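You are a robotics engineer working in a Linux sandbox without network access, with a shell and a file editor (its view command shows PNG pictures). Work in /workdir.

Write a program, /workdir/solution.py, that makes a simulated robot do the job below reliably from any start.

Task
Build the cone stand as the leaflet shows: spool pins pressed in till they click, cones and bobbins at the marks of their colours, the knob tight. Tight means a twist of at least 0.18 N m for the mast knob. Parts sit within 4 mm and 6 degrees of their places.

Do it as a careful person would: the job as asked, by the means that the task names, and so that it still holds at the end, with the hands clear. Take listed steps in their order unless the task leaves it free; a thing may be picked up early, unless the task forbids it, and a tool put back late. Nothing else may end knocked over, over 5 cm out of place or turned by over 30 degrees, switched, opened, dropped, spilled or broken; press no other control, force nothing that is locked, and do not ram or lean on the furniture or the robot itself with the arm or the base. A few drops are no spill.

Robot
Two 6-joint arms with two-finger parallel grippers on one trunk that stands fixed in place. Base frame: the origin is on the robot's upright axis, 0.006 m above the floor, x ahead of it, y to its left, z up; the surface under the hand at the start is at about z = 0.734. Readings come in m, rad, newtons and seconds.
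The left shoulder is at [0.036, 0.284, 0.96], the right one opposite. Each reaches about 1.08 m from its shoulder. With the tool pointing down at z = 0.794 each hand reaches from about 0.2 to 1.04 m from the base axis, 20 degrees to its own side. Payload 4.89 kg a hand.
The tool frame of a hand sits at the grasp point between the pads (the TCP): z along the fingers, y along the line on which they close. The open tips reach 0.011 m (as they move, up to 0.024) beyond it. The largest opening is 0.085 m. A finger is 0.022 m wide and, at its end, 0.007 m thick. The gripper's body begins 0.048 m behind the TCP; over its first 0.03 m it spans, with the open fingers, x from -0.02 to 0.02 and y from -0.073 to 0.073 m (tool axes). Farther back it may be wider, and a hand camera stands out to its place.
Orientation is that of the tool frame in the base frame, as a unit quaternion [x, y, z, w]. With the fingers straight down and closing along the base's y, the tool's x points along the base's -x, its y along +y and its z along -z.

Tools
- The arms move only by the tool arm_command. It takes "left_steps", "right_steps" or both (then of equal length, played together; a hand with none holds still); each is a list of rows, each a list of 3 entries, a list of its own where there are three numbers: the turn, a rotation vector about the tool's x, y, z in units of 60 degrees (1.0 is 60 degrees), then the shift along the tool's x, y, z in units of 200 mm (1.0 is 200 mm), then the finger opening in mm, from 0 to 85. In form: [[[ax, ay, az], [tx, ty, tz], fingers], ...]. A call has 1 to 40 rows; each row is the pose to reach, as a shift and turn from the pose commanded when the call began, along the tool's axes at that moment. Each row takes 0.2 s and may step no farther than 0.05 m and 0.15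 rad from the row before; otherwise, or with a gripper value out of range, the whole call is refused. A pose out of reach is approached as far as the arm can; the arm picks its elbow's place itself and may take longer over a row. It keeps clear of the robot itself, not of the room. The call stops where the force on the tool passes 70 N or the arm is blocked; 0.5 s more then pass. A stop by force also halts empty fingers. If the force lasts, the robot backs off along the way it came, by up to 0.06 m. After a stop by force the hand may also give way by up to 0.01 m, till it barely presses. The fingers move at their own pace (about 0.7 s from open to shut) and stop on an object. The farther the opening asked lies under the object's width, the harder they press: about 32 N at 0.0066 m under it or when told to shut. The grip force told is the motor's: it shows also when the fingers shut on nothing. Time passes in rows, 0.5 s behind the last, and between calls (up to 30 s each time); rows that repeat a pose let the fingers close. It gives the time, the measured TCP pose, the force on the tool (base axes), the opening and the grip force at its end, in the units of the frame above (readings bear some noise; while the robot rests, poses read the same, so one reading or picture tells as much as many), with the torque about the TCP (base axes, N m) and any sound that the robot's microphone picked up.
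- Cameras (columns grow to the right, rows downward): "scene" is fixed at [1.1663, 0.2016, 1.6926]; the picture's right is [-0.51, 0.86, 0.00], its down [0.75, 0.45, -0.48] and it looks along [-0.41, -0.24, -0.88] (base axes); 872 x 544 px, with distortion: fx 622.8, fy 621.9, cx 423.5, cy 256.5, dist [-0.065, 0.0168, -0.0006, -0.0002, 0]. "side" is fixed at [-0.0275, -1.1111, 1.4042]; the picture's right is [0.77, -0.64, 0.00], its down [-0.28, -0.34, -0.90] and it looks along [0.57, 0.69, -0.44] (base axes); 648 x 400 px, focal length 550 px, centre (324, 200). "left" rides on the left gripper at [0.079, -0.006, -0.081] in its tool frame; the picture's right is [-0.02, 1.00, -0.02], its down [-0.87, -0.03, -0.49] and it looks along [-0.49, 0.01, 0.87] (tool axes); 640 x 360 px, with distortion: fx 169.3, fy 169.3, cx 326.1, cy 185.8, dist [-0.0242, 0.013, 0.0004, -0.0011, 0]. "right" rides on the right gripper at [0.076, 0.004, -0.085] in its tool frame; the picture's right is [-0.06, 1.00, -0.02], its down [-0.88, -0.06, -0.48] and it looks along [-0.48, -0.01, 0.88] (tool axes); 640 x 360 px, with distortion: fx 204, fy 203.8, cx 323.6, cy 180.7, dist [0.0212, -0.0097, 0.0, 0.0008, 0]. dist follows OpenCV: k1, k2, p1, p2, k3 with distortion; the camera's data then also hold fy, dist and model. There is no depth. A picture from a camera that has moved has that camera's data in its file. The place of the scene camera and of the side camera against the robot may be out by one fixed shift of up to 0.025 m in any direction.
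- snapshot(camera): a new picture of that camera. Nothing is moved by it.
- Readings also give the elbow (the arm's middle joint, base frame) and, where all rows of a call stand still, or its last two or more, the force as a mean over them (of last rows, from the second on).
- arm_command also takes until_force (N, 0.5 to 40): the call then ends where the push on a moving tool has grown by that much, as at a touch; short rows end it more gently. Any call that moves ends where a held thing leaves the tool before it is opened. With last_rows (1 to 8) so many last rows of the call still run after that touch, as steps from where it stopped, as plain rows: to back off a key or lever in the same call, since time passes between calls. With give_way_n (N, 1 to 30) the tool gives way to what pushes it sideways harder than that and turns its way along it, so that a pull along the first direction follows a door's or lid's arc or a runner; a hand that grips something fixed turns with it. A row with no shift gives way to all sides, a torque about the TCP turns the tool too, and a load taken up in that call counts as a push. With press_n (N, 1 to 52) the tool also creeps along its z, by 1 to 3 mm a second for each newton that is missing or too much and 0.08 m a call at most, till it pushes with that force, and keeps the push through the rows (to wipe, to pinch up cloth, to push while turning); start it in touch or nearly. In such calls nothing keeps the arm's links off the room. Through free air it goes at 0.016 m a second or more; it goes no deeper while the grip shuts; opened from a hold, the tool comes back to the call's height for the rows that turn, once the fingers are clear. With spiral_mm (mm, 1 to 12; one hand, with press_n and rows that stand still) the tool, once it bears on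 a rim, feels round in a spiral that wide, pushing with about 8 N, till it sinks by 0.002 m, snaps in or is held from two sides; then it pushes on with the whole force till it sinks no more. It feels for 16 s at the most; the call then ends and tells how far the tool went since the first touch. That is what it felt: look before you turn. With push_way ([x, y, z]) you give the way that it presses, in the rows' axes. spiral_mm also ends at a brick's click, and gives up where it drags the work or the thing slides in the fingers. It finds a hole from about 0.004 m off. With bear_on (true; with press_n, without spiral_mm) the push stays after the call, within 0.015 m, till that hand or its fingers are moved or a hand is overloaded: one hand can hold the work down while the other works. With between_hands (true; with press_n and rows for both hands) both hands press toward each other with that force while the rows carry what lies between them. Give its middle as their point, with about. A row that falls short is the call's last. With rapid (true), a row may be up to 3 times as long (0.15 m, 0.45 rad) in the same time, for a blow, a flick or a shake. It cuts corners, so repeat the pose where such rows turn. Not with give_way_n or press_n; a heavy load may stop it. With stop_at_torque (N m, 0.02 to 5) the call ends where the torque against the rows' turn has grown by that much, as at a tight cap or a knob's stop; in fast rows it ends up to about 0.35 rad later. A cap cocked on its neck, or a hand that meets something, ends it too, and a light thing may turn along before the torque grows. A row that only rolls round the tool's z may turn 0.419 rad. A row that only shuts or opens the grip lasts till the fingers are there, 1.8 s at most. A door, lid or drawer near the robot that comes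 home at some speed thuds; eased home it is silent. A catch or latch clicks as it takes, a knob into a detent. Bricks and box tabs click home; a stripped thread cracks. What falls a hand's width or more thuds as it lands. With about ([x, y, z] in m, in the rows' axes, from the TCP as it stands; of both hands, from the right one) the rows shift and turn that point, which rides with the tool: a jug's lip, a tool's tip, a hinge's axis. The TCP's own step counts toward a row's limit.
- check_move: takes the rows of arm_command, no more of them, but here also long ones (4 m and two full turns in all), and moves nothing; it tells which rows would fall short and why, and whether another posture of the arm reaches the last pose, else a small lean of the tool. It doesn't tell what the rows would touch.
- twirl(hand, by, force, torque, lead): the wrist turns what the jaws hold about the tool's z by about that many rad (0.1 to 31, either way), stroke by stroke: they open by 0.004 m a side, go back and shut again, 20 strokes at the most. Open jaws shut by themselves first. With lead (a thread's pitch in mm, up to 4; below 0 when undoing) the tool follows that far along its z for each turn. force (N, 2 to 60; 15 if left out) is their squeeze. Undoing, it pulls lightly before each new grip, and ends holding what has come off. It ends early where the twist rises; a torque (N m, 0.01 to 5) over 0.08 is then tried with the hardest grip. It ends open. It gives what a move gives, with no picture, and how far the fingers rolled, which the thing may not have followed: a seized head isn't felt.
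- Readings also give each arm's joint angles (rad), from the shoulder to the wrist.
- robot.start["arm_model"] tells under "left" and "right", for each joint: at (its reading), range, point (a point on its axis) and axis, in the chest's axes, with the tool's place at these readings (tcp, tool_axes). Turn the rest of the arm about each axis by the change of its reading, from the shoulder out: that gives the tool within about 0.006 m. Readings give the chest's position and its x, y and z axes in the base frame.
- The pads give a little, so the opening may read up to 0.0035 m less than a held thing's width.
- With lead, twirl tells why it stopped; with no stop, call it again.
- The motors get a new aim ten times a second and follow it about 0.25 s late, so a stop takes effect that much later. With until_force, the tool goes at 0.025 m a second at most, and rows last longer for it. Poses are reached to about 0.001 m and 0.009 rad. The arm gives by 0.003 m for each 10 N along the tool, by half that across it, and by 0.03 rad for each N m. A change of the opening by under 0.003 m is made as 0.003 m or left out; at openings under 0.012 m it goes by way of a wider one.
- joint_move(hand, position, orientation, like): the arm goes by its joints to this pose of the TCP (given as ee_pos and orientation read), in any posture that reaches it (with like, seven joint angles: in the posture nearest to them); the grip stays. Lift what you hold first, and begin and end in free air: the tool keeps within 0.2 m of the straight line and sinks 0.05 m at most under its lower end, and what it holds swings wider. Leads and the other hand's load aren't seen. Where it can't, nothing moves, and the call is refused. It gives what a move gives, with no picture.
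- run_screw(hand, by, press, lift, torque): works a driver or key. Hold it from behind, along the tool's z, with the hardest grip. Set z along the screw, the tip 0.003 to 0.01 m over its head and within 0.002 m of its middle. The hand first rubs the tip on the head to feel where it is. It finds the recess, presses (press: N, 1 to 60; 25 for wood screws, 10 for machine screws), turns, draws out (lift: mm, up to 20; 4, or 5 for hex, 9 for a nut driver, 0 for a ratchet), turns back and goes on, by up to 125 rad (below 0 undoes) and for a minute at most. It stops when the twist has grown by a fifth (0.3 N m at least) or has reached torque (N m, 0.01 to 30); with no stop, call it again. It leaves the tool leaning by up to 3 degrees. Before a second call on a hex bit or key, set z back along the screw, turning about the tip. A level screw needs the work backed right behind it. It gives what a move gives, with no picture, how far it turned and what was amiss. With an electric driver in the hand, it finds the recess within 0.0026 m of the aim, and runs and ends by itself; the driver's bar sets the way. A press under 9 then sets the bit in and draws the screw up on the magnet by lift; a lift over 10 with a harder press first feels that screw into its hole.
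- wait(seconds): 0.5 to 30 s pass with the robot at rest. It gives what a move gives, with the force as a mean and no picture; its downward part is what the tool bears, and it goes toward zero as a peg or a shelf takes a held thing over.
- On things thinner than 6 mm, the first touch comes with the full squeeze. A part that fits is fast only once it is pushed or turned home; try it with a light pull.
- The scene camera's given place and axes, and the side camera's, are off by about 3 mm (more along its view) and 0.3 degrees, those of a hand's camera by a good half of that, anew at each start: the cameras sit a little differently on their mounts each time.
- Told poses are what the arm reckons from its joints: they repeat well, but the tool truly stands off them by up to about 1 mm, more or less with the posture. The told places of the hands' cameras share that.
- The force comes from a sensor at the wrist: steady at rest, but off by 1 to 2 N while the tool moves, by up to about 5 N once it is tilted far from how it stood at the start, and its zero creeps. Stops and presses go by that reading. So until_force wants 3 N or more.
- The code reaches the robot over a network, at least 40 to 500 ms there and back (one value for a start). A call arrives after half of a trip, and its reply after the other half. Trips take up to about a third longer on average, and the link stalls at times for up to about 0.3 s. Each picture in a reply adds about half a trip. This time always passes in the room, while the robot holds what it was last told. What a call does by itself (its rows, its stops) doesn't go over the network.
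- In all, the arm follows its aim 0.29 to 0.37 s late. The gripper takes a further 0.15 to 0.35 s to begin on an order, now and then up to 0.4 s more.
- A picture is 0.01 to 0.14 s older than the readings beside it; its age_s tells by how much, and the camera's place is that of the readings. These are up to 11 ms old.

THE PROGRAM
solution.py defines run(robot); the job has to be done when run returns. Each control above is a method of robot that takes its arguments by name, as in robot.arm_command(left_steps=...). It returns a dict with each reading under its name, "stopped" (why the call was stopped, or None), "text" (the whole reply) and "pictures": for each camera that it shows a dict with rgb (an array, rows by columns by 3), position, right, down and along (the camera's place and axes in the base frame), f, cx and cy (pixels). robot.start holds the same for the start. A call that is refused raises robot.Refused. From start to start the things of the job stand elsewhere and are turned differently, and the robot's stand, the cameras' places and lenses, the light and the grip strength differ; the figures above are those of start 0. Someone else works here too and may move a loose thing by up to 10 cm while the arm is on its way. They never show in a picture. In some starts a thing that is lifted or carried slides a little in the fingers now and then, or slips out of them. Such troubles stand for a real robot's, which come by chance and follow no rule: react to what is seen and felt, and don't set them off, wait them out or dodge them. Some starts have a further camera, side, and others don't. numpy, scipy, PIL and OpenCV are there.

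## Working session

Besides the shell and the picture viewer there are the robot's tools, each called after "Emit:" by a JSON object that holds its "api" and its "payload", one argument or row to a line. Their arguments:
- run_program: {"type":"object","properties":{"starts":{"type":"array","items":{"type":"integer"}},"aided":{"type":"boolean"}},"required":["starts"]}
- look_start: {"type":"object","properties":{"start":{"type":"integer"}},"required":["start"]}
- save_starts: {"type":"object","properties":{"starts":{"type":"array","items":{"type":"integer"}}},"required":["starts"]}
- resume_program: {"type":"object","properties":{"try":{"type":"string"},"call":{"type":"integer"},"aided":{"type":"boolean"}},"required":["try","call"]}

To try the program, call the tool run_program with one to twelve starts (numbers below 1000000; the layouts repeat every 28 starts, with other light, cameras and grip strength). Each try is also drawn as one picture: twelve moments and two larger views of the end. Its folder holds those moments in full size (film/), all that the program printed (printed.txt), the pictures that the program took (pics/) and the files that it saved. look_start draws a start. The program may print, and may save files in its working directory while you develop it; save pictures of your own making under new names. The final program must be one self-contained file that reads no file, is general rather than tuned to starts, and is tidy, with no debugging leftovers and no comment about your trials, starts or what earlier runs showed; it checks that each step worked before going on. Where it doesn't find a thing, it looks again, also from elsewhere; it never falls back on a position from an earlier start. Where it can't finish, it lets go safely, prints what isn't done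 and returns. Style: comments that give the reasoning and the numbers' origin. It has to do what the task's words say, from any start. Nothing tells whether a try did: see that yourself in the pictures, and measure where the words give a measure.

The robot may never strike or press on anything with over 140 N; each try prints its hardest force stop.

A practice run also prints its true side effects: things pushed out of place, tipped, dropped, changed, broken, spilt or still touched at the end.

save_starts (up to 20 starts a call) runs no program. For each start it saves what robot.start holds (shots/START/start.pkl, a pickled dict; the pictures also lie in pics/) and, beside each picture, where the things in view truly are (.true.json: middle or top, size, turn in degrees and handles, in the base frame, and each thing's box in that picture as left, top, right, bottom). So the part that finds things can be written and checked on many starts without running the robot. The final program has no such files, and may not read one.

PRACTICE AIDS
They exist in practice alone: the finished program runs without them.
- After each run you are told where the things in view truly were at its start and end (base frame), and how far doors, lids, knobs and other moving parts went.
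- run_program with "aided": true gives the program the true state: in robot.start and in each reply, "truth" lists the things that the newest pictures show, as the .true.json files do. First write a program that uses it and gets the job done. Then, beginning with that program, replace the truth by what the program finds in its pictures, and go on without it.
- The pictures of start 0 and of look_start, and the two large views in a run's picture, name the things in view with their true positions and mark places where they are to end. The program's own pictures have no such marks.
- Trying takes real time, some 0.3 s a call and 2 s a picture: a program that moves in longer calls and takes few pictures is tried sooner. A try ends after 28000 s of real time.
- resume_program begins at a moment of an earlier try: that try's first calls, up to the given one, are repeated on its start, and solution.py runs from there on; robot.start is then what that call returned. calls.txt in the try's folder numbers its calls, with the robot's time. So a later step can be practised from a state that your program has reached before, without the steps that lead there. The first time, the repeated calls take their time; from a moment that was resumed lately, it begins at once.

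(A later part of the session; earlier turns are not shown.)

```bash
            shift = (seen.frame @ inv(scene.foot.frame) @ seat.frame() - seat.frame())[:3, 3]
        gap = self.thread_in(arm, seat, aim)
        arm.held = None
        part.attach(seat.base, seat.frame(gap * (part.kind == "knob" and bool(seat.base))) @ (turn if upright(turn) else np.eye(4)))
        arm.fingers(arm.grip.opening)
        arm.lift(headroom(part.shape, part.frame, arm.pose, arm.grip))
        if seat.base:
            self.confirm(seat, part, self.glance(arm))

    def thread_in(self, arm, seat, aim):
        """Lowers the held part into its seat by feel; where it stops short, it hops a little aside and tries again."""
        part, home = arm.held, aim(0)
        # Short rows keep a touch light, as the arm runs on for 0.3 s after it.
        pace = max((seat.depth + 10) / 25, 1.2)
        ahead, across = circle(1, 0, count=4)[:2] @ frame(turn=home[3] * UP)[:3, :3].T
        level, centre, dodge, pattern = np.inf, np.zeros(3), np.zeros(3), []
        stops = [aim(seat.depth + 6)]
        arm.clicked = False
        while True:
            arm.feel(stops, shifted(aim(-4), dodge), 5, pace)
            gap = arm.pose[2] - home[2]
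            # A pin that has sagged in the fingers meets its catch as early as another meets the rim.
            if seat.base and part.kind == "pin" and (gap < seat.threaded or level == np.inf):
                self.press_pin(arm, home, (16, 26, 38) if gap < seat.threaded else (16,))
                if arm.clicked:
                    return 0
                if gap < seat.threaded:
                    break
            elif gap < seat.threaded:
                return gap
            if gap < level - 4:
                # The first rim, or a lower one, as the bar meets first the mast's stud and then its tenon.
                level, centre, pattern = gap, dodge, list(search_pattern(ENTRIES[part.kind][2]))
            if not (pattern and seat.base):
                break
            stops = [shifted(aim(level + 3), dodge)]
            dodge = centre + pattern.pop(0) @ (ahead, across)
            stops.append(shifted(aim(level + 3), dodge))
        arm.lift(home[2] + seat.depth + HOVER - arm.pose[2])
        raise Jam(f"the {part} stops {gap:.0f} mm short of its seat")

    @staticmethod
    def press_pin(arm, home, forces):
        """Pushes ever harder till the click is heard. The arm gives by 0.3 mm a newton."""
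        for force in forces:
            if not arm.clicked:
                arm.feel([], raised(arm.pose, home[2] - arm.pose[2] - 0.3 * force - 2), force, 1.5)

    def confirm(self, seat, part, view):
        """Checks in a picture that a part is down in its seat; a pin's click has told that already."""
        seen = self.scene.sight(part, [view], (0.4, 0.4, 3, 0.01, 0.005, 0.005))
        if part.kind != "pin" and not (seen.merit > GONE and seat.holds(seen.frame)):
            part.attach(None, part.frame)
            part.lost = True
            raise Setback(f"the {part} is not to be seen in its seat")
        seat.part = part

    def set_down(self, arm):
        """Puts the held part on a free spot of the table."""
        for spot in self.planner.free_spots(arm.held, arm.pose):
            if self.planner.holding_pose(arm, spot) is not None:
                return self.place(arm, spot)
        raise Setback(f"there is no room to set the {arm.held} down")

    # ------------------------------------------------------------ the leaflet's steps

    def seats_for(self, kind):
        scene = self.scene

        def seat(base, offset, colour=None):
            return Seat(kind, base, frame(scene.scale * np.array(offset)), scene.scale, colour)

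        pins, masts = ([each.part for each in scene.seats if each.kind == post] for post in ("pin", "mast"))
        if kind == "bobbin":
            return [seat(scene.foot, (*at, PLATE_TOP), colour) for at, colour in zip(PEGS, self.marks[kind])]
        if kind == "pin":
            return [seat(scene.foot, (*at, PLATE_TOP)) for at in BOSSES]
        if kind == "holder":
            return [seat(pin, (0, 0, BOSS_TOP - PLATE_TOP)) for pin in pins]
        if kind == "cone":
            return [seat(pin, (0, 0, BOSS_TOP + 4 - PLATE_TOP), colour) for pin, colour in zip(pins, self.marks[kind])]
        if kind == "mast":
            return [seat(scene.foot, (*SOCKET, PLATE_TOP))]
        return [seat(masts[0], (0, 0, MAST_SHOULDER + 12 * (kind == "knob")))]

    def advance(self):
        """Brings one part to its seat, or nearer to it. True once no seat is empty."""
        self.find_lost()
        for seat, part in itertools.product(self.scene.seats, self.scene.loose()):
            # What has fallen into its seat stays there, but a pin is still to be pressed.
            if not seat.part and seat.takes(part) and seat.holds(part.frame) and part.kind != "pin":
                part.attach(seat.base, part.frame if part.kind == "knob" else seat.frame())
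                seat.part = part
        empty = [seat for seat in self.scene.seats if not seat.part]
        if not empty:
            return True
        if not any(arm.held for arm in self.arms):
            self.move = self.planner.choose(empty)
            self.jams = 0
            self.pick(self.move)
        try:
            self.place(self.move.arm, self.move.seat)
        except Jam:
            # After a second jam the part is taken anew, as it may sit otherwise than is believed.
            self.jams += 1
            if self.jams > 1:
                self.set_down(self.move.arm)
            raise
        return False

    def draw_foot_near(self):
        """Slides the foot by its socket where the mast would otherwise stand out of reach."""
        self.find_lost()
        move = self.planner.foot_move()
        if move:
            arm, foot = move.arm, move.part
            pose, rise = self.grasp(move)
            goal = tool_pose(move.seat.frame() @ inv(foot.frame) @ tool_frame(pose))
            goal[3] = pose[3] + wrap(goal[3] - pose[3])
            foot.frame, foot.lost = move.seat.frame(), True
            arm.move(np.linspace(pose, goal, 20))
            arm.fingers(move.grip.opening)
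            arm.lift(rise)
        return True

    def tighten(self):
        """Runs the knob down stroke by stroke, and turns it on slowly till the wrist feels the twist."""
        self.find_lost()
        scene, seat = self.scene, self.scene.seats[-1]
        relief = Relief(scene, [each.part for each in scene.seats[-3:]])
        # The pads stay 1.5 mm higher than on the table, so that they never rub on the bar.
        arm, grip, stroke = knob_stroke(relief, self.arms, grips_of("knob", scene.scale), seat.frame(1.5))
        stroke[:, 2] += self.LEAD * (stroke[:, 3] - stroke[-1, 3])
        middle = len(stroke) // 2
        self.travel(arm, raised(stroke[middle], 20 + HOVER))
        arm.fingers(grip.opening)
        if arm.feel([raised(stroke[middle], 25)], stroke[middle], 7, 5):
            raise Setback("the fingers met something beside the knob")
        turned = 0.0
        # The stud has thread for less than 16 turns.
        while not self.tight and turned < 13 / self.LEAD:
            arm.move([*stroke[stroke[:, 3] > arm.pose[3]][::-1], stroke[0]])
            arm.fingers(0)
            if abs(arm.width - grip.width) > 4:
                break
            if arm.move(stroke[1:], stop_at_torque=0.12):
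                self.tight = self.nip_up(arm, stroke)
            turned += stroke[0, 3] - arm.pose[3]
            arm.fingers(grip.opening)
        arm.lift(20 + HOVER)
        knob, seat.part = seat.part, None
        knob.frame = seat.frame()
        self.confirm(seat, knob, self.glance(arm))
        return self.tight

    def nip_up(self, arm, stroke):
        for _ in range(30):
            yaw = arm.pose[3] - 0.03
            if yaw < stroke[-1, 3]:
                return False
            arm.move([np.array([np.interp(-yaw, -stroke[:, 3], column) for column in stroke.T])] * 2, stop_at_torque=1)
            if arm.torque[2] > self.TIGHT:
                return True
        return False

    @staticmethod
    def keep_at(step, tries):
        """Repeats a step till it is done; after a setback the next try begins with a new look."""
        reason = "the step does not come to an end"
        for _ in range(tries):
            try:
                if step():
                    return
            except Setback as setback:
                reason = str(setback)
                print("Setback:", reason)
        raise Setback(reason)

    def build(self):
        self.keep_at(self.survey, 3)
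        for kind in ENTRIES:
            # The foot is drawn near while it is light, and once the holders are out of its way.
            if kind == "cone":
                self.keep_at(self.draw_foot_near, 3)
            seats = self.seats_for(kind)
            self.scene.seats += seats
            self.keep_at(self.advance, 8 + 3 * len(seats))
        self.keep_at(lambda: self.advance() and self.tighten(), 5)

    def withdraw(self):
        """Sets down whatever is still held and takes both hands away from the table."""
        for arm in self.arms:
            if arm.held:
                self.set_down(arm)
        self.travel(self.arms[0], self.arms[0].rest)
        return True

    def undone(self):
        seated = [seat.part for seat in self.scene.seats]
        parts = [f"{thing} not placed" for thing in self.scene.things if thing.kind in ENTRIES and thing not in seated]
        return (parts if self.scene.things else ["no part placed"]) + ["knob not tightened"] * (not self.tight)


def run(robot):
    builder = Builder(robot)
    for stage in (builder.build, lambda: builder.keep_at(builder.withdraw, 3)):
        try:
            stage()
        except Setback as setback:
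            print("Stopped:", setback)
    print("Not done: " + ", ".join(builder.undone()) if builder.undone() else "The cone stand is built.")
EOF
python - <<'EOF'
exec(open('/workdir/dev/ed.py').read())
sub(A,'''

# ---------------------------------------------------------------- frames''','''

class Jam(Setback):
    """The held part does not go into its seat."""


# ---------------------------------------------------------------- frames''')
sub(E,'''    def blockers(self''','''    def loose(self):
        return [thing for thing in self.known([seat.part for seat in self.seats]) if thing.kind in ENTRIES]

    def blockers(self''')
sub(D,'''    def look(self):
''','''    def look(self, wide=False):
        """A picture; for a wide one empty fingers open out of the way."""
        if wide and not self.held:
            self.fingers(85)
''')
sub(G,'''        self.planner = None
''','''        self.planner = self.move = None
''')
sub(G,'self.overviews = 0','self.overviews = self.jams = 0')
EOF
```

```text
(no output)
```

```bash
cd /workdir && ls -la . dev dev/src runs | head -150 && wc -l dev/src/*.py dev/wrap.py && cat dev/build.sh
```

```text
.:
total 40
drwxr-xr-x  8 agent agent 4096 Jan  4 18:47 .
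drwxr-xr-x 22 root  root  4096 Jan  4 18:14 ..
drwxr-xr-x  5 agent agent 4096 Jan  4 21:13 dev
drwxr-xr-x  2 agent agent 4096 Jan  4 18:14 pics
drwxr-xr-x 24 agent agent 4096 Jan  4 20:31 runs
drwxr-xr-x 30 agent agent 4096 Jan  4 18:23 shots
-rw-r--r--  1 agent agent 2197 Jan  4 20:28 solution.py
drwxr-xr-x  3 agent agent 4096 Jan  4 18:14 start0
drwxr-xr-x  2 agent agent 4096 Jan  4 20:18 v

dev:
total 108
drwxr-xr-x 5 agent agent 4096 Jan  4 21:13 .
drwxr-xr-x 8 agent agent 4096 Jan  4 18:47 ..
-rw-r--r-- 1 agent agent 1738 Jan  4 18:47 base.py
-rwxr-xr-x 1 agent agent  224 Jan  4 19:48 build.sh
-rw-r--r-- 1 agent agent 5601 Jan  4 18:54 collect1.py
-rw-r--r-- 1 agent agent  377 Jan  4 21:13 ed.py
-rw-r--r-- 1 agent agent 1368 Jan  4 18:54 feas.py
-rw-r--r-- 1 agent agent 2661 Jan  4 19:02 handm.py
-rw-r--r-- 1 agent agent  353 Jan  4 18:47 kin.py
-rw-r--r-- 1 agent agent 3658 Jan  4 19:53 lib.py
-rw-r--r-- 1 agent agent  697 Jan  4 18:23 m1.py
-rw-r--r-- 1 agent agent  850 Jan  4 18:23 m2.py
-rw-r--r-- 1 agent agent 5744 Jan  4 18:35 meas.py
-rw-r--r-- 1 agent agent 2783 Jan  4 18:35 meas2.py
-rw-r--r-- 1 agent agent 2114 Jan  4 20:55 mkscenes.py
-rw-r--r-- 1 agent agent  921 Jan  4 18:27 mont.py
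-rw-r--r-- 1 agent agent  678 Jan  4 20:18 pics.py
-rw-r--r-- 1 agent agent 1012 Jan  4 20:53 plantest.py
drwxr-xr-x 2 agent agent 4096 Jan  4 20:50 scenes
-rw-r--r-- 1 agent agent 1103 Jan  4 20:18 slips.py
drwxr-xr-x 2 agent agent 4096 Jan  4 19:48 src
drwxr-xr-x 2 agent agent 4096 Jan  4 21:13 src_v1
-rw-r--r-- 1 agent agent 2444 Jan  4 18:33 vis.py
-rw-r--r-- 1 agent agent 5966 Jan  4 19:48 wrap.py

dev/src:
total 116
drwxr-xr-x 2 agent agent  4096 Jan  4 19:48 .
drwxr-xr-x 5 agent agent  4096 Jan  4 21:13 ..
-rw-r--r-- 1 agent agent  2188 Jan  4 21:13 a_head.py
-rw-r--r-- 1 agent agent  9546 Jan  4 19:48 b_shapes.py
-rw-r--r-- 1 agent agent 15874 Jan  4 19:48 c_vision.py
-rw-r--r-- 1 agent agent 12531 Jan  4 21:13 d_body.py
-rw-r--r-- 1 agent agent 16703 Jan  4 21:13 e_scene.py
-rw-r--r-- 1 agent agent 11276 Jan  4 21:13 f_plan.py
-rw-r--r-- 1 agent agent 27738 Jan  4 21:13 g_job.py

runs:
total 96
drwxr-xr-x 24 agent agent 4096 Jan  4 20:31 .
drwxr-xr-x  8 agent agent 4096 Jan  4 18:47 ..
drwxr-xr-x  4 agent agent 4096 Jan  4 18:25 003_start0
drwxr-xr-x  4 agent agent 4096 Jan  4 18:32 004_start16
drwxr-xr-x  4 agent agent 4096 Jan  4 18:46 005_start0
drwxr-xr-x  4 agent agent 4096 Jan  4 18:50 006_start33
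drwxr-xr-x  4 agent agent 4096 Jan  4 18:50 006_start39
drwxr-xr-x  4 agent agent 4096 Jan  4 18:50 006_start46
drwxr-xr-x  4 agent agent 4096 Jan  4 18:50 006_start52
drwxr-xr-x  4 agent agent 4096 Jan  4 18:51 006_start53
drwxr-xr-x  4 agent agent 4096 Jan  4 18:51 006_start54
drwxr-xr-x  4 agent agent 4096 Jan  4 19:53 007_start28
drwxr-xr-x  4 agent agent 4096 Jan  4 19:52 007_start33
drwxr-xr-x  4 agent agent 4096 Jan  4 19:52 007_start39
drwxr-xr-x  4 agent agent 4096 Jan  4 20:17 008_start28
drwxr-xr-x  4 agent agent 4096 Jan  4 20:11 008_start33
drwxr-xr-x  4 agent agent 4096 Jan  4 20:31 009_start1001
drwxr-xr-x  4 agent agent 4096 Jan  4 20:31 009_start20002
drwxr-xr-x  4 agent agent 4096 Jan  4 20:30 009_start300003
drwxr-xr-x  4 agent agent 4096 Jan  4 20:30 009_start4004
drwxr-xr-x  4 agent agent 4096 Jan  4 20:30 009_start55555
drwxr-xr-x  4 agent agent 4096 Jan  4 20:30 009_start666
drwxr-xr-x  4 agent agent 4096 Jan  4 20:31 009_start7007
drwxr-xr-x  4 agent agent 4096 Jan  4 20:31 009_start88
    79 dev/src/a_head.py
   215 dev/src/b_shapes.py
   309 dev/src/c_vision.py
   263 dev/src/d_body.py
   290 dev/src/e_scene.py
   207 dev/src/f_plan.py
   545 dev/src/g_job.py
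    78 dev/wrap.py
  1986 total
#!/bin/bash
# build.sh [final | extra files...]
cd /workdir
if [ "$1" = final ]; then cat dev/src/*.py > solution.py; else cat dev/src/*.py dev/wrap.py "$@" > solution.py; fi
python -c "import solution" && wc -l solution.py
```

```bash
cd /workdir && cat dev/src/a_head.py dev/src/b_shapes.py
```

```text
"""Builds the cone stand in the leaflet's order.

Bobbins, spool pins, cone holders, cones, mast, guide bar, knob.

Every thing has a small model of convex solids and edges. The models are matched
to the hand cameras' pictures to find the things, to see how a part sits in the
fingers and to check its seat, and they make the height map in which grips and
paths are planned. Lengths are in mm, angles in rad and forces in N; frames are
4 x 4 matrices.
"""
import copy
import itertools
from collections import namedtuple
from functools import cached_property, lru_cache

import cv2
import numpy as np
from numpy.linalg import inv, norm
from scipy import fft, ndimage
from scipy.optimize import linear_sum_assignment
from scipy.spatial import ConvexHull
from scipy.spatial.transform import Rotation

UP = np.array([0.0, 0.0, 1.0])
DEG = np.pi / 180


class Setback(Exception):
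    """A step did not work out; after a new look it may be tried again."""


class Jam(Setback):
    """The held part does not go into its seat."""


# ---------------------------------------------------------------- frames

def frame(at=(0, 0, 0), turn=(0, 0, 0)):
    """The frame at a point, turned by a rotation vector."""
    result = np.eye(4)
    result[:3, :3] = cv2.Rodrigues(np.array(turn, float))[0]
    result[:3, 3] = at
    return result


def zoom(scale):
    return np.diag([scale, scale, scale, 1.0])


def apply(pose, points):
    return np.asarray(points, float) @ pose[:3, :3].T + pose[:3, 3]


def unit(vectors):
    return vectors / (norm(vectors, axis=-1, keepdims=True) + 1e-12)


def wrap(angle, period=2 * np.pi):
    return (angle + period / 2) % period - period / 2


def heading(pose):
    return np.arctan2(pose[1, 0], pose[0, 0])


def tilt(pose):
    return np.arccos(np.clip(pose[2, 2], -1, 1))


def circle(radius, z, at=(0, 0), count=24):
    angle = np.arange(count) * 2 * np.pi / count
    return np.c_[at[0] + radius * np.cos(angle), at[1] + radius * np.sin(angle), np.full(count, z)]


def oblong(half_x, half_y, z, at=(0, 0)):
    return np.array([(at[0] + i * half_x, at[1] + j * half_y, z)
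                     for i, j in ((1, 1), (-1, 1), (-1, -1), (1, -1))], float)


# ---------------------------------------------------------------- models

class Solid:
    """A convex body, as corners and as bounding planes (normal, offset)."""

    def __init__(self, corners, planes=None):
        self.corners = np.asarray(corners, float)
        self.planes = np.unique(ConvexHull(self.corners).equations.round(5), axis=0) if planes is None else planes
        self.middle = (self.corners.min(0) + self.corners.max(0)) / 2
        self.radius = norm(self.corners - self.middle, axis=1).max()

    def moved(self, pose):
        return Solid(apply(pose, self.corners), self.planes @ inv(pose))


def hidden(points, eye, solids, grow):
    """Which points have one of the solids, grown by a margin, between them and the eye."""
    result = np.zeros(len(points), bool)
    rays = eye - points
    along = unit(rays)
    for solid in solids:
        offset = eye - solid.middle
        near = np.flatnonzero(offset @ offset - (along @ offset) ** 2 < (solid.radius + 2 * abs(grow)) ** 2)
        if len(near):
            normals = solid.planes[:, :3].T
            rate = rays[near] @ normals + 1e-9
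            crossing = (grow - points[near] @ normals - solid.planes[:, 3]) / rate
            enters = np.where(rate < 0, crossing, 0).max(1)
            leaves = np.where(rate > 0, crossing, 1).min(1)
            result[near] |= enters < leaves
    return result


class Shape:
    """A thing's solids, its edges (rows of point and tangent) and its spots (point, tone, paint)."""

    def __init__(self, scale=1.0, spacing=3.0):
        self.scale, self.spacing = scale, spacing
        self.solids, self.drums = [], []
        self.lines = np.zeros((0, 6))
        self.spots = np.zeros((0, 5))

    def stroke(self, start, end):
        count = max(2, int(norm(end - start) / self.spacing))
        share = np.linspace(0, 1, count + 2)[1:-1, None]
        return np.c_[(start + share * (end - start)) * self.scale, np.tile(unit(end - start), (count, 1))]

    def line(self, start, end):
        self.lines = np.vstack([self.lines, self.stroke(np.array(start, float), np.array(end, float))])
        return self

    def loop(self, corners):
        for start, end in zip(corners, np.roll(corners, 1, axis=0)):
            self.line(start, end)
        return self

    def ring(self, radius, z, at=(0, 0)):
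        count = max(10, int(2 * np.pi * radius / self.spacing))
        tangents = np.cross(UP, circle(1, 0, count=count))
        self.lines = np.vstack([self.lines, np.c_[circle(radius, z, at, count) * self.scale, tangents]])
        return self

    def body(self, *corners):
        self.solids.append(Solid(np.vstack(corners) * self.scale))
        return self

    def drum(self, low, high, at=(0, 0)):
        """A round body between two (radius, z); its outline depends on the viewer."""
        self.drums.append((low, high, np.array(at, float)))
        return self.body(circle(*low, at), circle(*high, at))

    def block(self, half_x, half_y, bottom, top, at=(0, 0)):
        low, high = oblong(half_x, half_y, bottom, at), oblong(half_x, half_y, top, at)
        for start, end in zip(low, high):
            self.line(start, end)
        return self.loop(low).loop(high).body(low, high)

    def mark(self, *points, tone=0.0, paint=0.0):
        """Spots that are light (tone over 0) or dark, or that bear the thing's colour (paint over 0) or don't."""
        points = np.vstack(points) * self.scale
        self.spots = np.vstack([self.spots, np.c_[points, np.tile((tone, paint), (len(points), 1)) / len(points)]])
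        return self

    def edges(self, eye):
        """The edges that the shape itself does not hide from an eye given in its own frame."""
        found = [self.lines]
        for (r0, z0), (r1, z1), at in self.drums:
            away = eye / self.scale - (*at, z0)
            facing = (r0 + (r1 - r0) / (z1 - z0) * away[2]) / (norm(away[:2]) + 1e-9)
            if abs(facing) < 1:
                for angle in np.arctan2(away[1], away[0]) + np.arccos(facing) * np.array([-1, 1]):
                    out = np.array([np.cos(angle), np.sin(angle)])
                    found.append(self.stroke(np.r_[at + r0 * out, z0], np.r_[at + r1 * out, z1]))
        found = np.vstack(found)
        return found[~hidden(found[:, :3], eye, self.solids, -0.15)]

    @cached_property
    def corners(self):
        return np.vstack([solid.corners for solid in self.solids])

    @cached_property
    def surface(self):
        return skin(self.solids, 4)

    @cached_property
    def height(self):
        return self.corners[:, 2].max()

    @cached_property
    def radius(self):
        return norm(self.corners[:, :2], axis=1).max()


# The kit's nominal measures, taken from close-up pictures. All of its parts share one
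# scale, which is measured on the foot. Each origin is the middle of the underside.
PLATE_TOP, BOSS_TOP, SOCKET_TOP = 14, 30, 44
BOSSES = [(78 * k, -2.5) for k in (-1.5, -0.5, 0.5, 1.5)]
DOTS = [(x, -47.5) for x, _ in BOSSES]
PEGS = [(-78, -54.5), (78, -54.5)]
SOCKET = (0, 53.5)
MAST_SHOULDER = 165
RACK_PINS = [(47 + 40 * k - 82, 0, 5) for k in range(4)]
RACK_MAST = (-82, 0, 5)


def foot_shape(scale):
    foot = Shape(scale, 4)
    rounded = [circle(18, z, at[:2], 16) for at in oblong(137, 54.5, 0) for z in (0, PLATE_TOP - 1)]
    foot.body(*rounded).body(oblong(140, 70, 0), oblong(140, 70, PLATE_TOP))
    for side in (-1, 1):
        foot.line((-135, 72.5 * side, 13), (135, 72.5 * side, 13)).line((155 * side, -53, 13), (155 * side, 53, 13))
    for boss, dot in zip(BOSSES, DOTS):
        foot.drum((16, PLATE_TOP), (16, BOSS_TOP), boss).ring(16, PLATE_TOP, boss).ring(16, BOSS_TOP, boss)
        foot.ring(4.3, BOSS_TOP, boss).ring(7, 14.3, dot)
    for peg in PEGS:
        foot.drum((2.5, PLATE_TOP), (2.5, 35), peg).ring(10.8, 14.3, peg).ring(14, 14.3, peg)
    return foot.block(14.3, 10.3, PLATE_TOP, SOCKET_TOP, SOCKET).loop(oblong(9.3, 5.3, SOCKET_TOP, SOCKET))


def bar_shape(scale):
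    # Long straight edges are found all over the room, so the hub and the white eyelets get most of the points.
    bar = Shape(scale, 10).block(135, 7, 0, 12)
    bar.spacing = 2
    bar.block(12.25, 9.75, 0, 12).loop(oblong(6.25, 3.9, 12))
    for x, _ in BOSSES:
        bar.ring(5, 13, (x, 0)).ring(2.4, 13, (x, 0))
        bar.mark(circle(3.5, 13, (x, 0), 6), tone=1).mark((x - 12, 0, 12), (x + 12, 0, 12), tone=-1)
    return bar.line((135, -7, 12), (135, 7, 12)).line((-135, -7, 12), (-135, 7, 12))


def wheel_shape(scale, radius, height):
    wheel = Shape(scale, 2).drum((radius - 0.2, 0), (radius - 0.2, height))
    wheel.ring(radius, 0.5).ring(radius, height).ring(3, height)
    return wheel.mark(circle(radius - 3.5, height), paint=1).mark(circle(radius + 12, height), paint=-0.5)


def pin_shape(scale):
    pin = Shape(scale, 2).drum((3.9, 2), (3.9, 73)).drum((2, 0), (3.9, 2)).drum((3.9, 73), (2, 75))
    return pin.ring(3.4, 1).ring(3.4, 74)


def holder_shape(scale):
    holder = Shape(scale).drum((26, 0), (26, 4)).drum((17.5, 4), (14.8, 32)).drum((14.8, 32), (12, 35))
    holder.ring(26, 4).ring(17.5, 4).ring(12.5, 35).ring(4.4, 35)
    return holder.mark(circle(9, 35), tone=1).mark(circle(1.5, 35, count=6), tone=-1)


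def cone_shape(scale):
    cone = Shape(scale).drum((22, 0), (21, 10)).drum((28.2, 10), (20.7, 88)).drum((14, 88), (13, 100))
    cone.ring(28.2, 10).ring(20.7, 88).ring(13, 100).ring(9.3, 100)
    return cone.mark(circle(22.6, 70), circle(18, 88), paint=1)


def mast_shape(scale):
    mast = Shape(scale, 4).block(9, 5, 0, MAST_SHOULDER)
    mast.spacing = 1.5
    return mast.block(6, 3.75, MAST_SHOULDER, 175.5).drum((2.6, 175.5), (2.6, 190)).ring(2.3, 190)


def rack_shape(scale):
    rack = Shape(scale, 5).block(82.5, 25, 0, 24.5, (22.5, 0)).block(22.5, 25, 0, 4, (-82.5, 0))
    rack.block(14.6, 10.8, 4, 29, RACK_MAST)
    return rack.mark(*[oblong(x, 16, 24.5, (22.5, 0)) for x in (15, 45, 75)], paint=1)


def cradle_shape(scale, upturned):
    plate, ridge = ((10, 14), (0, 10)) if upturned else ((0, 4), (4, 14))
    cradle = Shape(scale, 5).block(90, 25, *plate).block(5, 25, *ridge, (-70, 0)).block(5, 25, *ridge, (70, 0))
    return cradle.mark(*[oblong(x, 16, plate[1]) for x in (15, 45, 84)], paint=1)


def leaflet_shape():
    """An A3 sheet (420 x 297) that leans back by 30 degrees on a strut; its lower part is in view."""
    leaflet = Shape(1, 8).body([(x, y, z) for x, z in ((0, 0), (0, 2), (148, 259), (220, 0)) for y in (-210, 210)])
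    return leaflet.line((0, -210, 2), (0, 210, 2)).line((0, -210, 2), (74, -210, 130.5)).line((0, 210, 2), (74, 210, 130.5))


def carton_shape():
    """The carton is only to be avoided: room for it on any face, round the middle of its colour."""
    carton = Shape().body(circle(90, 0, count=12), circle(90, 140, count=12))
    return carton.mark(*[circle(radius, z, count=8) for radius in (10, 25) for z in (25, 50)], paint=1)


@lru_cache(maxsize=None)
def shapes_of(kind, scale):
    """The shapes in which a kind of thing may show on the table."""
    if kind == "cradle":
        return [cradle_shape(scale, False), cradle_shape(scale, True)]
    makers = {"foot": foot_shape, "bar": bar_shape, "pin": pin_shape, "holder": holder_shape, "cone": cone_shape,
              "mast": mast_shape, "rack": rack_shape,
              "bobbin": lambda s: wheel_shape(s, 10.5, 12), "knob": lambda s: wheel_shape(s, 13.3, 14.5),
              "leaflet": lambda s: leaflet_shape(), "carton": lambda s: carton_shape()}
    return [makers[kind](scale)]
```

```bash
cd /workdir && cat dev/src/c_vision.py
```

```text
# ---------------------------------------------------------------- pictures

# Hues in degrees, measured against the table's colour, which takes out each camera's cast.
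HUES = {"red": 2, "orange": 24, "wood": 29, "yellow": 51, "green": 118, "teal": -172, "blue": -143,
        "purple": -84, "pink": -30}


class View:
    """One picture, with its camera's frame, its arm's side and tool frame, and the hand's solids."""

    def __init__(self, picture, camera, side=None, hand=(), tool=None):
        self.rgb = np.asarray(picture["rgb"], np.uint8)
        self.focal = np.array([picture["f"], picture.get("fy", picture["f"])])
        # The told centre counts from the picture's corner, OpenCV from the first pixel's middle.
        self.centre = np.array([picture["cx"], picture["cy"]]) - 0.5
        self.lens = np.array(picture.get("dist", np.zeros(5)), float)
        self.size = np.array(self.rgb.shape[1::-1])
        self.camera, self.side, self.hand, self.tool = camera, side, list(hand), tool

    @property
    def eye(self):
        return self.camera[:3, 3]

    def without_hand(self):
        """The same view with nothing taken to be hidden by the fingers."""
        view = copy.copy(self)
        view.hand = []
        return view

    def project(self, points):
        local = (points - self.eye) @ self.camera[:3, :3]
        depth = np.maximum(local[..., 2], 1e-3)
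        x, y = local[..., 0] / depth, local[..., 1] / depth
        k1, k2, p1, p2, k3 = self.lens
        # Beyond the picture's corners the lens polynomial would fold points back in.
        r2 = np.minimum(x * x + y * y, self.widest)
        x, y = np.clip(x, -9, 9), np.clip(y, -9, 9)
        swell = 1 + r2 * (k1 + r2 * (k2 + r2 * k3))
        return np.stack([x * swell + 2 * p1 * x * y + p2 * (r2 + 2 * x * x),
                         y * swell + 2 * p2 * x * y + p1 * (r2 + 2 * y * y)], -1) * self.focal + self.centre

    @cached_property
    def widest(self):
        """The squared slope of a ray up to which the lens model still spreads rays outward."""
        k1, k2, _, _, k3 = self.lens
        r2 = np.linspace(0, 9, 91)
        return r2[np.cumprod(1 + r2 * (3 * k1 + r2 * (5 * k2 + r2 * 7 * k3)) > 0.2).sum() - 1]

    def inside(self, pixels, border=4):
        return ((pixels > border) & (pixels < self.size - 1 - border)).all(-1)

    def sees(self, points, blockers=()):
        seen = self.inside(self.project(points))
        seen[seen] = ~hidden(points[seen], self.eye, [*self.hand, *blockers], 1.0)
        return seen

    @cached_property
    def smooth(self):
        return cv2.GaussianBlur(self.rgb.astype(np.float32), (0, 0), 0.7)

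    @cached_property
    def grain(self):
        """Each pixel's edge direction as (cos, sin) of twice its angle, fading to 0 in the noise.

        A faint edge counts as much as a strong one, so light and colour cast do not matter.
        """
        tone = np.sqrt(self.smooth + 4)
        dx, dy = cv2.Scharr(tone, -1, 1, 0) / 32, cv2.Scharr(tone, -1, 0, 1) / 32
        power = (dx * dx + dy * dy).sum(-1)
        field = np.dstack([(dx * dx - dy * dy).sum(-1), (2 * dx * dy).sum(-1)])
        # An edge's blurred flanks are held down against its crest.
        crest = cv2.dilate(power, np.ones((3, 3), np.uint8))
        return field / (0.7 * power + 0.3 * crest + 3 * np.median(power) + 1e-3)[..., None]

    def grain_in_space(self):
        """Per pixel the six terms of the quadratic form that rates a 3-D tangent against its edge."""
        pixels = np.dstack(np.meshgrid(*map(np.arange, self.size)))
        rays = np.dstack([(pixels - self.centre) / self.focal, np.ones(pixels.shape[:2])])
        rays = unit(rays).astype(np.float32)
        angle = np.arctan2(self.grain[..., 1], self.grain[..., 0]) / 2
        across = unit(np.cross(rays, np.dstack([-np.sin(angle), np.cos(angle), 0 * angle])))
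        axes = self.camera[:3, :3].T.astype(np.float32)
        form = squares(np.cross(rays, across) @ axes) - squares(across @ axes)
        return form * norm(self.grain, axis=-1, keepdims=True)

    @cached_property
    def tint(self):
        """Per pixel: how light it is against its surroundings (-1 to 1), and its colour as a 2-D vector."""
        light = np.log(self.smooth + 12)
        red, green, blue = np.moveaxis(light - np.median(light[::4, ::4][self.clear_of_hand[::4, ::4] > 0], 0), -1, 0)
        around = cv2.resize(ndimage.median_filter(light[4::8, 4::8].mean(-1), 9), tuple(self.size))
        return np.dstack([np.tanh(2 * (light.mean(-1) - around)), red - (green + blue) / 2, 0.866 * (green - blue)])

    @cached_property
    def clear_of_hand(self):
        mask = np.ones(self.rgb.shape[:2], np.float32)
        for solid in self.hand:
            ahead = solid.corners[(solid.corners - self.eye) @ self.camera[:3, 2] > 10]
            if len(ahead) > 2:
                cv2.fillConvexPoly(mask, cv2.convexHull(self.project(ahead).astype(np.int32)), 0)
        return cv2.erode(mask, np.ones((9, 9), np.uint8))


def sample(image, pixels, how=cv2.INTER_LINEAR):
    """The image's values at a two-dimensional array of pixels; 0 outside."""
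    return cv2.remap(image, pixels.astype(np.float32), None, how)


def painted(tint, colour):
    """How well tints show a colour, 0 to 1. Hues scatter by some 10 degrees; greys stay under a length of 0.12."""
    chroma = tint[..., 1] + 1j * tint[..., 2]
    miss = wrap(np.angle(chroma) - HUES.get(colour, 0) * DEG)
    return abs(chroma) ** 2 / (abs(chroma) ** 2 + 0.2 ** 2) * np.exp(-0.5 * (miss / (17 * DEG)) ** 2)


def likeness(shape, pose, colour, views, blockers=()):
    """How well the pictures show the shape's light, dark and coloured spots: 0 by chance, 1 at best.

    A shape without spots gets a value that neither passes nor fails it.
    """
    if not len(shape.spots):
        return 0.25
    points = apply(pose, shape.spots[:, :3])
    shown, counts = np.zeros((len(points), 2)), np.zeros(len(points))
    for view in views:
        seen = view.sees(points, blockers)
        if len(shape.lines):
            seen &= ~hidden(shape.spots[:, :3], apply(inv(pose), view.eye), shape.solids, -0.3)
        if seen.any():
            tint = sample(view.tint, view.project(points[None, seen]))[0]
            shown[seen] += np.c_[tint[:, 0], painted(tint, colour)]
            counts += seen
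    return (shown * shape.spots[:, 3:]).sum() / (counts @ abs(shape.spots[:, 3:]).sum(1) + 1e-9)


def squares(vectors):
    """Six terms whose dot product for two vectors is the square of theirs."""
    x, y, z = np.moveaxis(vectors, -1, 0)
    return np.stack([x * x, y * y, z * z, 2 ** 0.5 * x * y, 2 ** 0.5 * x * z, 2 ** 0.5 * y * z], -1)


class Trace:
    """A shape's visible edge points in one view, and how they move with the unknowns of a fit."""

    def __init__(self, shape, place, values, view, blockers):
        self.view, self.place, self.values = view, place, values
        pose = place(values, view)
        edges = shape.edges(apply(inv(pose), view.eye))
        self.edges = edges[view.sees(apply(pose, edges[:, :3]), blockers)]
        self.points = apply(pose, self.edges[:, :3])
        self.share = len(self.edges) / max(len(edges), 1)
        self.pixels = view.project(self.points)
        tangents = unit(view.project(self.points + 0.1 * self.edges[:, 3:] @ pose[:3, :3].T) - self.pixels)
        self.normals = tangents[:, ::-1] * (1, -1)

    @cached_property
    def by_shift(self):
        """Pixels per mm of shift, as (point, 2, 3)."""
        return np.stack([self.view.project(self.points + 0.1 * axis) - self.pixels for axis in np.eye(3)], -1) / 0.1

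    @cached_property
    def by_value(self):
        """Pixels per unit of each unknown, as (point, 2, unknown)."""
        shifts = [apply(self.place(self.values + 1e-4 * step, self.view), self.edges[:, :3]) - self.points
                  for step in np.eye(len(self.values))]
        return self.by_shift @ np.stack(shifts, -1) / 1e-4

    def agreement(self, trials=None):
        """For each trial set of values and each point: 1 on an edge of the right direction, 0 on none."""
        pixels = self.pixels[None]
        if trials is not None:
            pixels = pixels + np.tensordot(trials - self.values, self.by_value, (1, 2))
        x, y = self.normals.T
        grain = sample(self.view.grain, pixels)
        return grain[..., 0] * (x * x - y * y) + grain[..., 1] * 2 * x * y

    def misses(self, values, reach):
        """How many pixels along its normal each point lies from the likeliest edge, and that edge's weight."""
        steps = np.arange(-reach - 1, reach + 1.1, 0.5)
        pixels = self.pixels + self.by_value @ (values - self.values)
        profile = sample(self.view.smooth, pixels[:, None] + steps[:, None] * self.normals[:, None], cv2.INTER_CUBIC)
        slope = norm(profile[:, 2:] - profile[:, :-2], axis=2)
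        before, here, after, steps = slope[:, :-2], slope[:, 1:-1], slope[:, 2:], steps[2:-2]
        appeal = (here >= before) * (here > after) * np.sqrt(here) * np.exp(-(steps / reach) ** 2)
        best = np.arange(len(pixels)), appeal.argmax(1)
        vertex = (before[best] - after[best]) / np.minimum(before[best] - 2 * here[best] + after[best], -1e-6)
        # Slopes under about 3 grey levels a pixel are mostly grain.
        weight = (appeal[best] > 0) * here[best] ** 2 / (here[best] ** 2 + 9)
        return steps[best[1]] + np.clip(vertex, -1, 1) / 4, weight


Match = namedtuple("Match", "values score share")


def fit(shape, place, spread, views, blockers=(), roam=1.0, play=0.3, rounds=1):
    """Lays a shape's edges on the pictures' edges.

    place(values, view) is the shape's frame for the unknown values, which are expected within
    spread of 0; roam times that range is combed first. Each view may be off by play mm.
    The match's score runs from 0 (chance) to 1; its share adds up how much of the shape each view shows.
    """
    spread = np.array(spread, float)
    values = np.zeros(len(spread))

    def trace_all():
        traces = [Trace(shape, place, values, view, blockers) for view in views
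                  if view.inside(view.project(apply(place(values, view), shape.lines[:, :3]))).any()]
        return [trace for trace in traces if len(trace.edges) >= 8]

    traces = trace_all()
    if traces and roam:
        dice = np.random.default_rng(0)
        best = values[None]
        for width in (1.0, 0.4, 0.15):
            trials = best[dice.integers(len(best), size=250)] + dice.normal(size=(250, len(spread))) * spread * roam * width
            trials = np.vstack([best, trials])
            merit = np.hstack([trace.agreement(trials) for trace in traces]).mean(1)
            best = trials[np.argsort(0.004 * ((trials / spread) ** 2).sum(1) - merit)[:6]]
        values = best[0]
        traces = trace_all()
    for reaches in [(5, 4, 3)] * (rounds - 1) + [(3, 2.5, 2), (2, 1.5, 1.5)]:
        for reach in reaches:
            system, pull = np.diag(spread ** -2), -values / spread ** 2
            for trace in traces:
                miss, weight = trace.misses(values, reach)
                weight = weight / (1 + (3 * miss / reach) ** 2)
                slopes = np.einsum("ni,nik->nk", trace.normals, np.dstack([trace.by_value, trace.by_shift]))
                full, drive = (slopes.T * weight) @ slopes, (slopes.T * weight) @ miss
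                # The view's own shift is solved for and dropped (Schur complement).
                taken = full[:-3, -3:] @ inv(full[-3:, -3:] + np.eye(3) / play ** 2)
                system = system + full[:-3, :-3] - taken @ full[-3:, :-3]
                pull = pull + drive[:-3] - taken @ drive[-3:]
            values = values + np.linalg.solve(system, pull)
        traces = trace_all()
    if not traces:
        return Match(values, 0.0, 0.0)
    return Match(values, np.hstack([trace.agreement() for trace in traces]).mean(), sum(t.share for t in traces))


def nudged(pose, values):
    """A frame shifted along the base's axes and turned about them: values are x, y, z, yaw, roll, pitch."""
    x, y, z, yaw, roll, pitch = np.r_[values, np.zeros(6 - len(values))]
    result = frame(turn=(roll, pitch, yaw)) @ pose
    result[:3, 3] = pose[:3, 3] + (x, y, z)
    return result


class Sweep:
    """Looks for shapes all over an area of the table, in many views at once.

    The views' edges are cast onto level planes and averaged there, so that only what truly lies at
    a plane's height stays sharp. A shape's edges are then correlated with the planes that they lie in.
    """

    CELL = 2.0
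    LAYER = 4.0

    def __init__(self, views):
        self.sources = []
        for view in views:
            terms = np.dstack([view.grain_in_space(), view.tint, view.clear_of_hand]) * view.clear_of_hand[..., None]
            self.sources.append((view, [(500 * part).astype(np.int16) for part in np.split(terms, (3, 6), 2)]))

    def plane(self, grid, z, colour, coarse):
        """A level plane's six edge terms, its tone and how well it shows the colour."""
        points = np.dstack([grid, np.full(grid.shape[:2], z)])
        total = 0
        for view, images in self.sources:
            pixels = cv2.resize(view.project(points).astype(np.float32), None, fx=2, fy=2)
            total = total + cv2.merge([sample(image, pixels, cv2.INTER_NEAREST) for image in images])
        total = cv2.resize(total, None, fx=1 / coarse, fy=1 / coarse).astype(np.float32) / 500
        mean = total[..., :9] / (total[..., 9:] + 0.5)
        mean[..., 7] = painted(mean[..., 6:], colour)
        return np.moveaxis(mean[..., :8], -1, 0)

    def candidates(self, area, shape, colour, rest, yaws, count):
        """The likeliest frames in an area (low and high corner) for a shape that lies as the frame rest does."""
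        counts = [fft.next_fast_len(int(span / self.CELL / 2) + 1) for span in area[1] - area[0]]
        # Projecting every second cell is enough; the pixels in between are interpolated.
        grid = area[0] + self.CELL * (2 * np.dstack(np.meshgrid(*map(np.arange, counts), indexing="ij")) + 0.5)
        lines = shape.edges(apply(inv(rest), rest[:3, 3] + (-50, -50, 1000)))
        points = apply(rest, np.vstack([lines[:, :3], shape.spots[:, :3]]))
        turns = np.array([frame(turn=yaw * UP)[:3, :3].T for yaw in yaws])
        terms = np.zeros((len(yaws), len(points), 8))
        terms[:, :len(lines), :6] = squares(lines[:, 3:] @ rest[:3, :3].T @ turns) / max(len(lines), 1)
        terms[:, len(lines):, 6:] = 0.5 * shape.spots[:, 3:] / (abs(shape.spots[:, 3:]).sum() + 1e-9)
        coarse = 1 if len(yaws) <= 12 else 2
        cell, size = self.CELL * coarse, tuple(2 * np.array(counts) // coarse)
        cells = np.round(-(points @ turns)[..., :2] / cell).astype(int) % size
        layers = np.round(points[:, 2] / self.LAYER)
        spectra = [0] * len(yaws)
        for layer in np.unique(layers):
            rows = layers == layer
            plane = self.plane(grid, points[rows, 2].mean(), colour, coarse)
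            for term in np.flatnonzero(abs(terms[:, rows]).max((0, 1)) > 1e-4):
                seen = fft.rfft2(plane[term])
                for index in range(len(yaws)):
                    kernel = np.zeros(size, np.float32)
                    np.add.at(kernel, tuple(cells[index, rows].T), terms[index, rows, term])
                    spectra[index] = spectra[index] + fft.rfft2(kernel) * seen
        merits = np.array([fft.irfft2(spectra.pop(0), size) for _ in yaws])
        best = merits.max(0)
        peaks = np.argwhere(best == ndimage.maximum_filter(best, 5))
        peaks = peaks[np.argsort(-best[tuple(peaks.T)])[:count]]
        first = area[0] + (cell - self.CELL) / 2
        return [frame((*(first + cell * np.array([i, j])), 0), yaws[merits[:, i, j].argmax()] * UP) @ rest
                for i, j in peaks]
```

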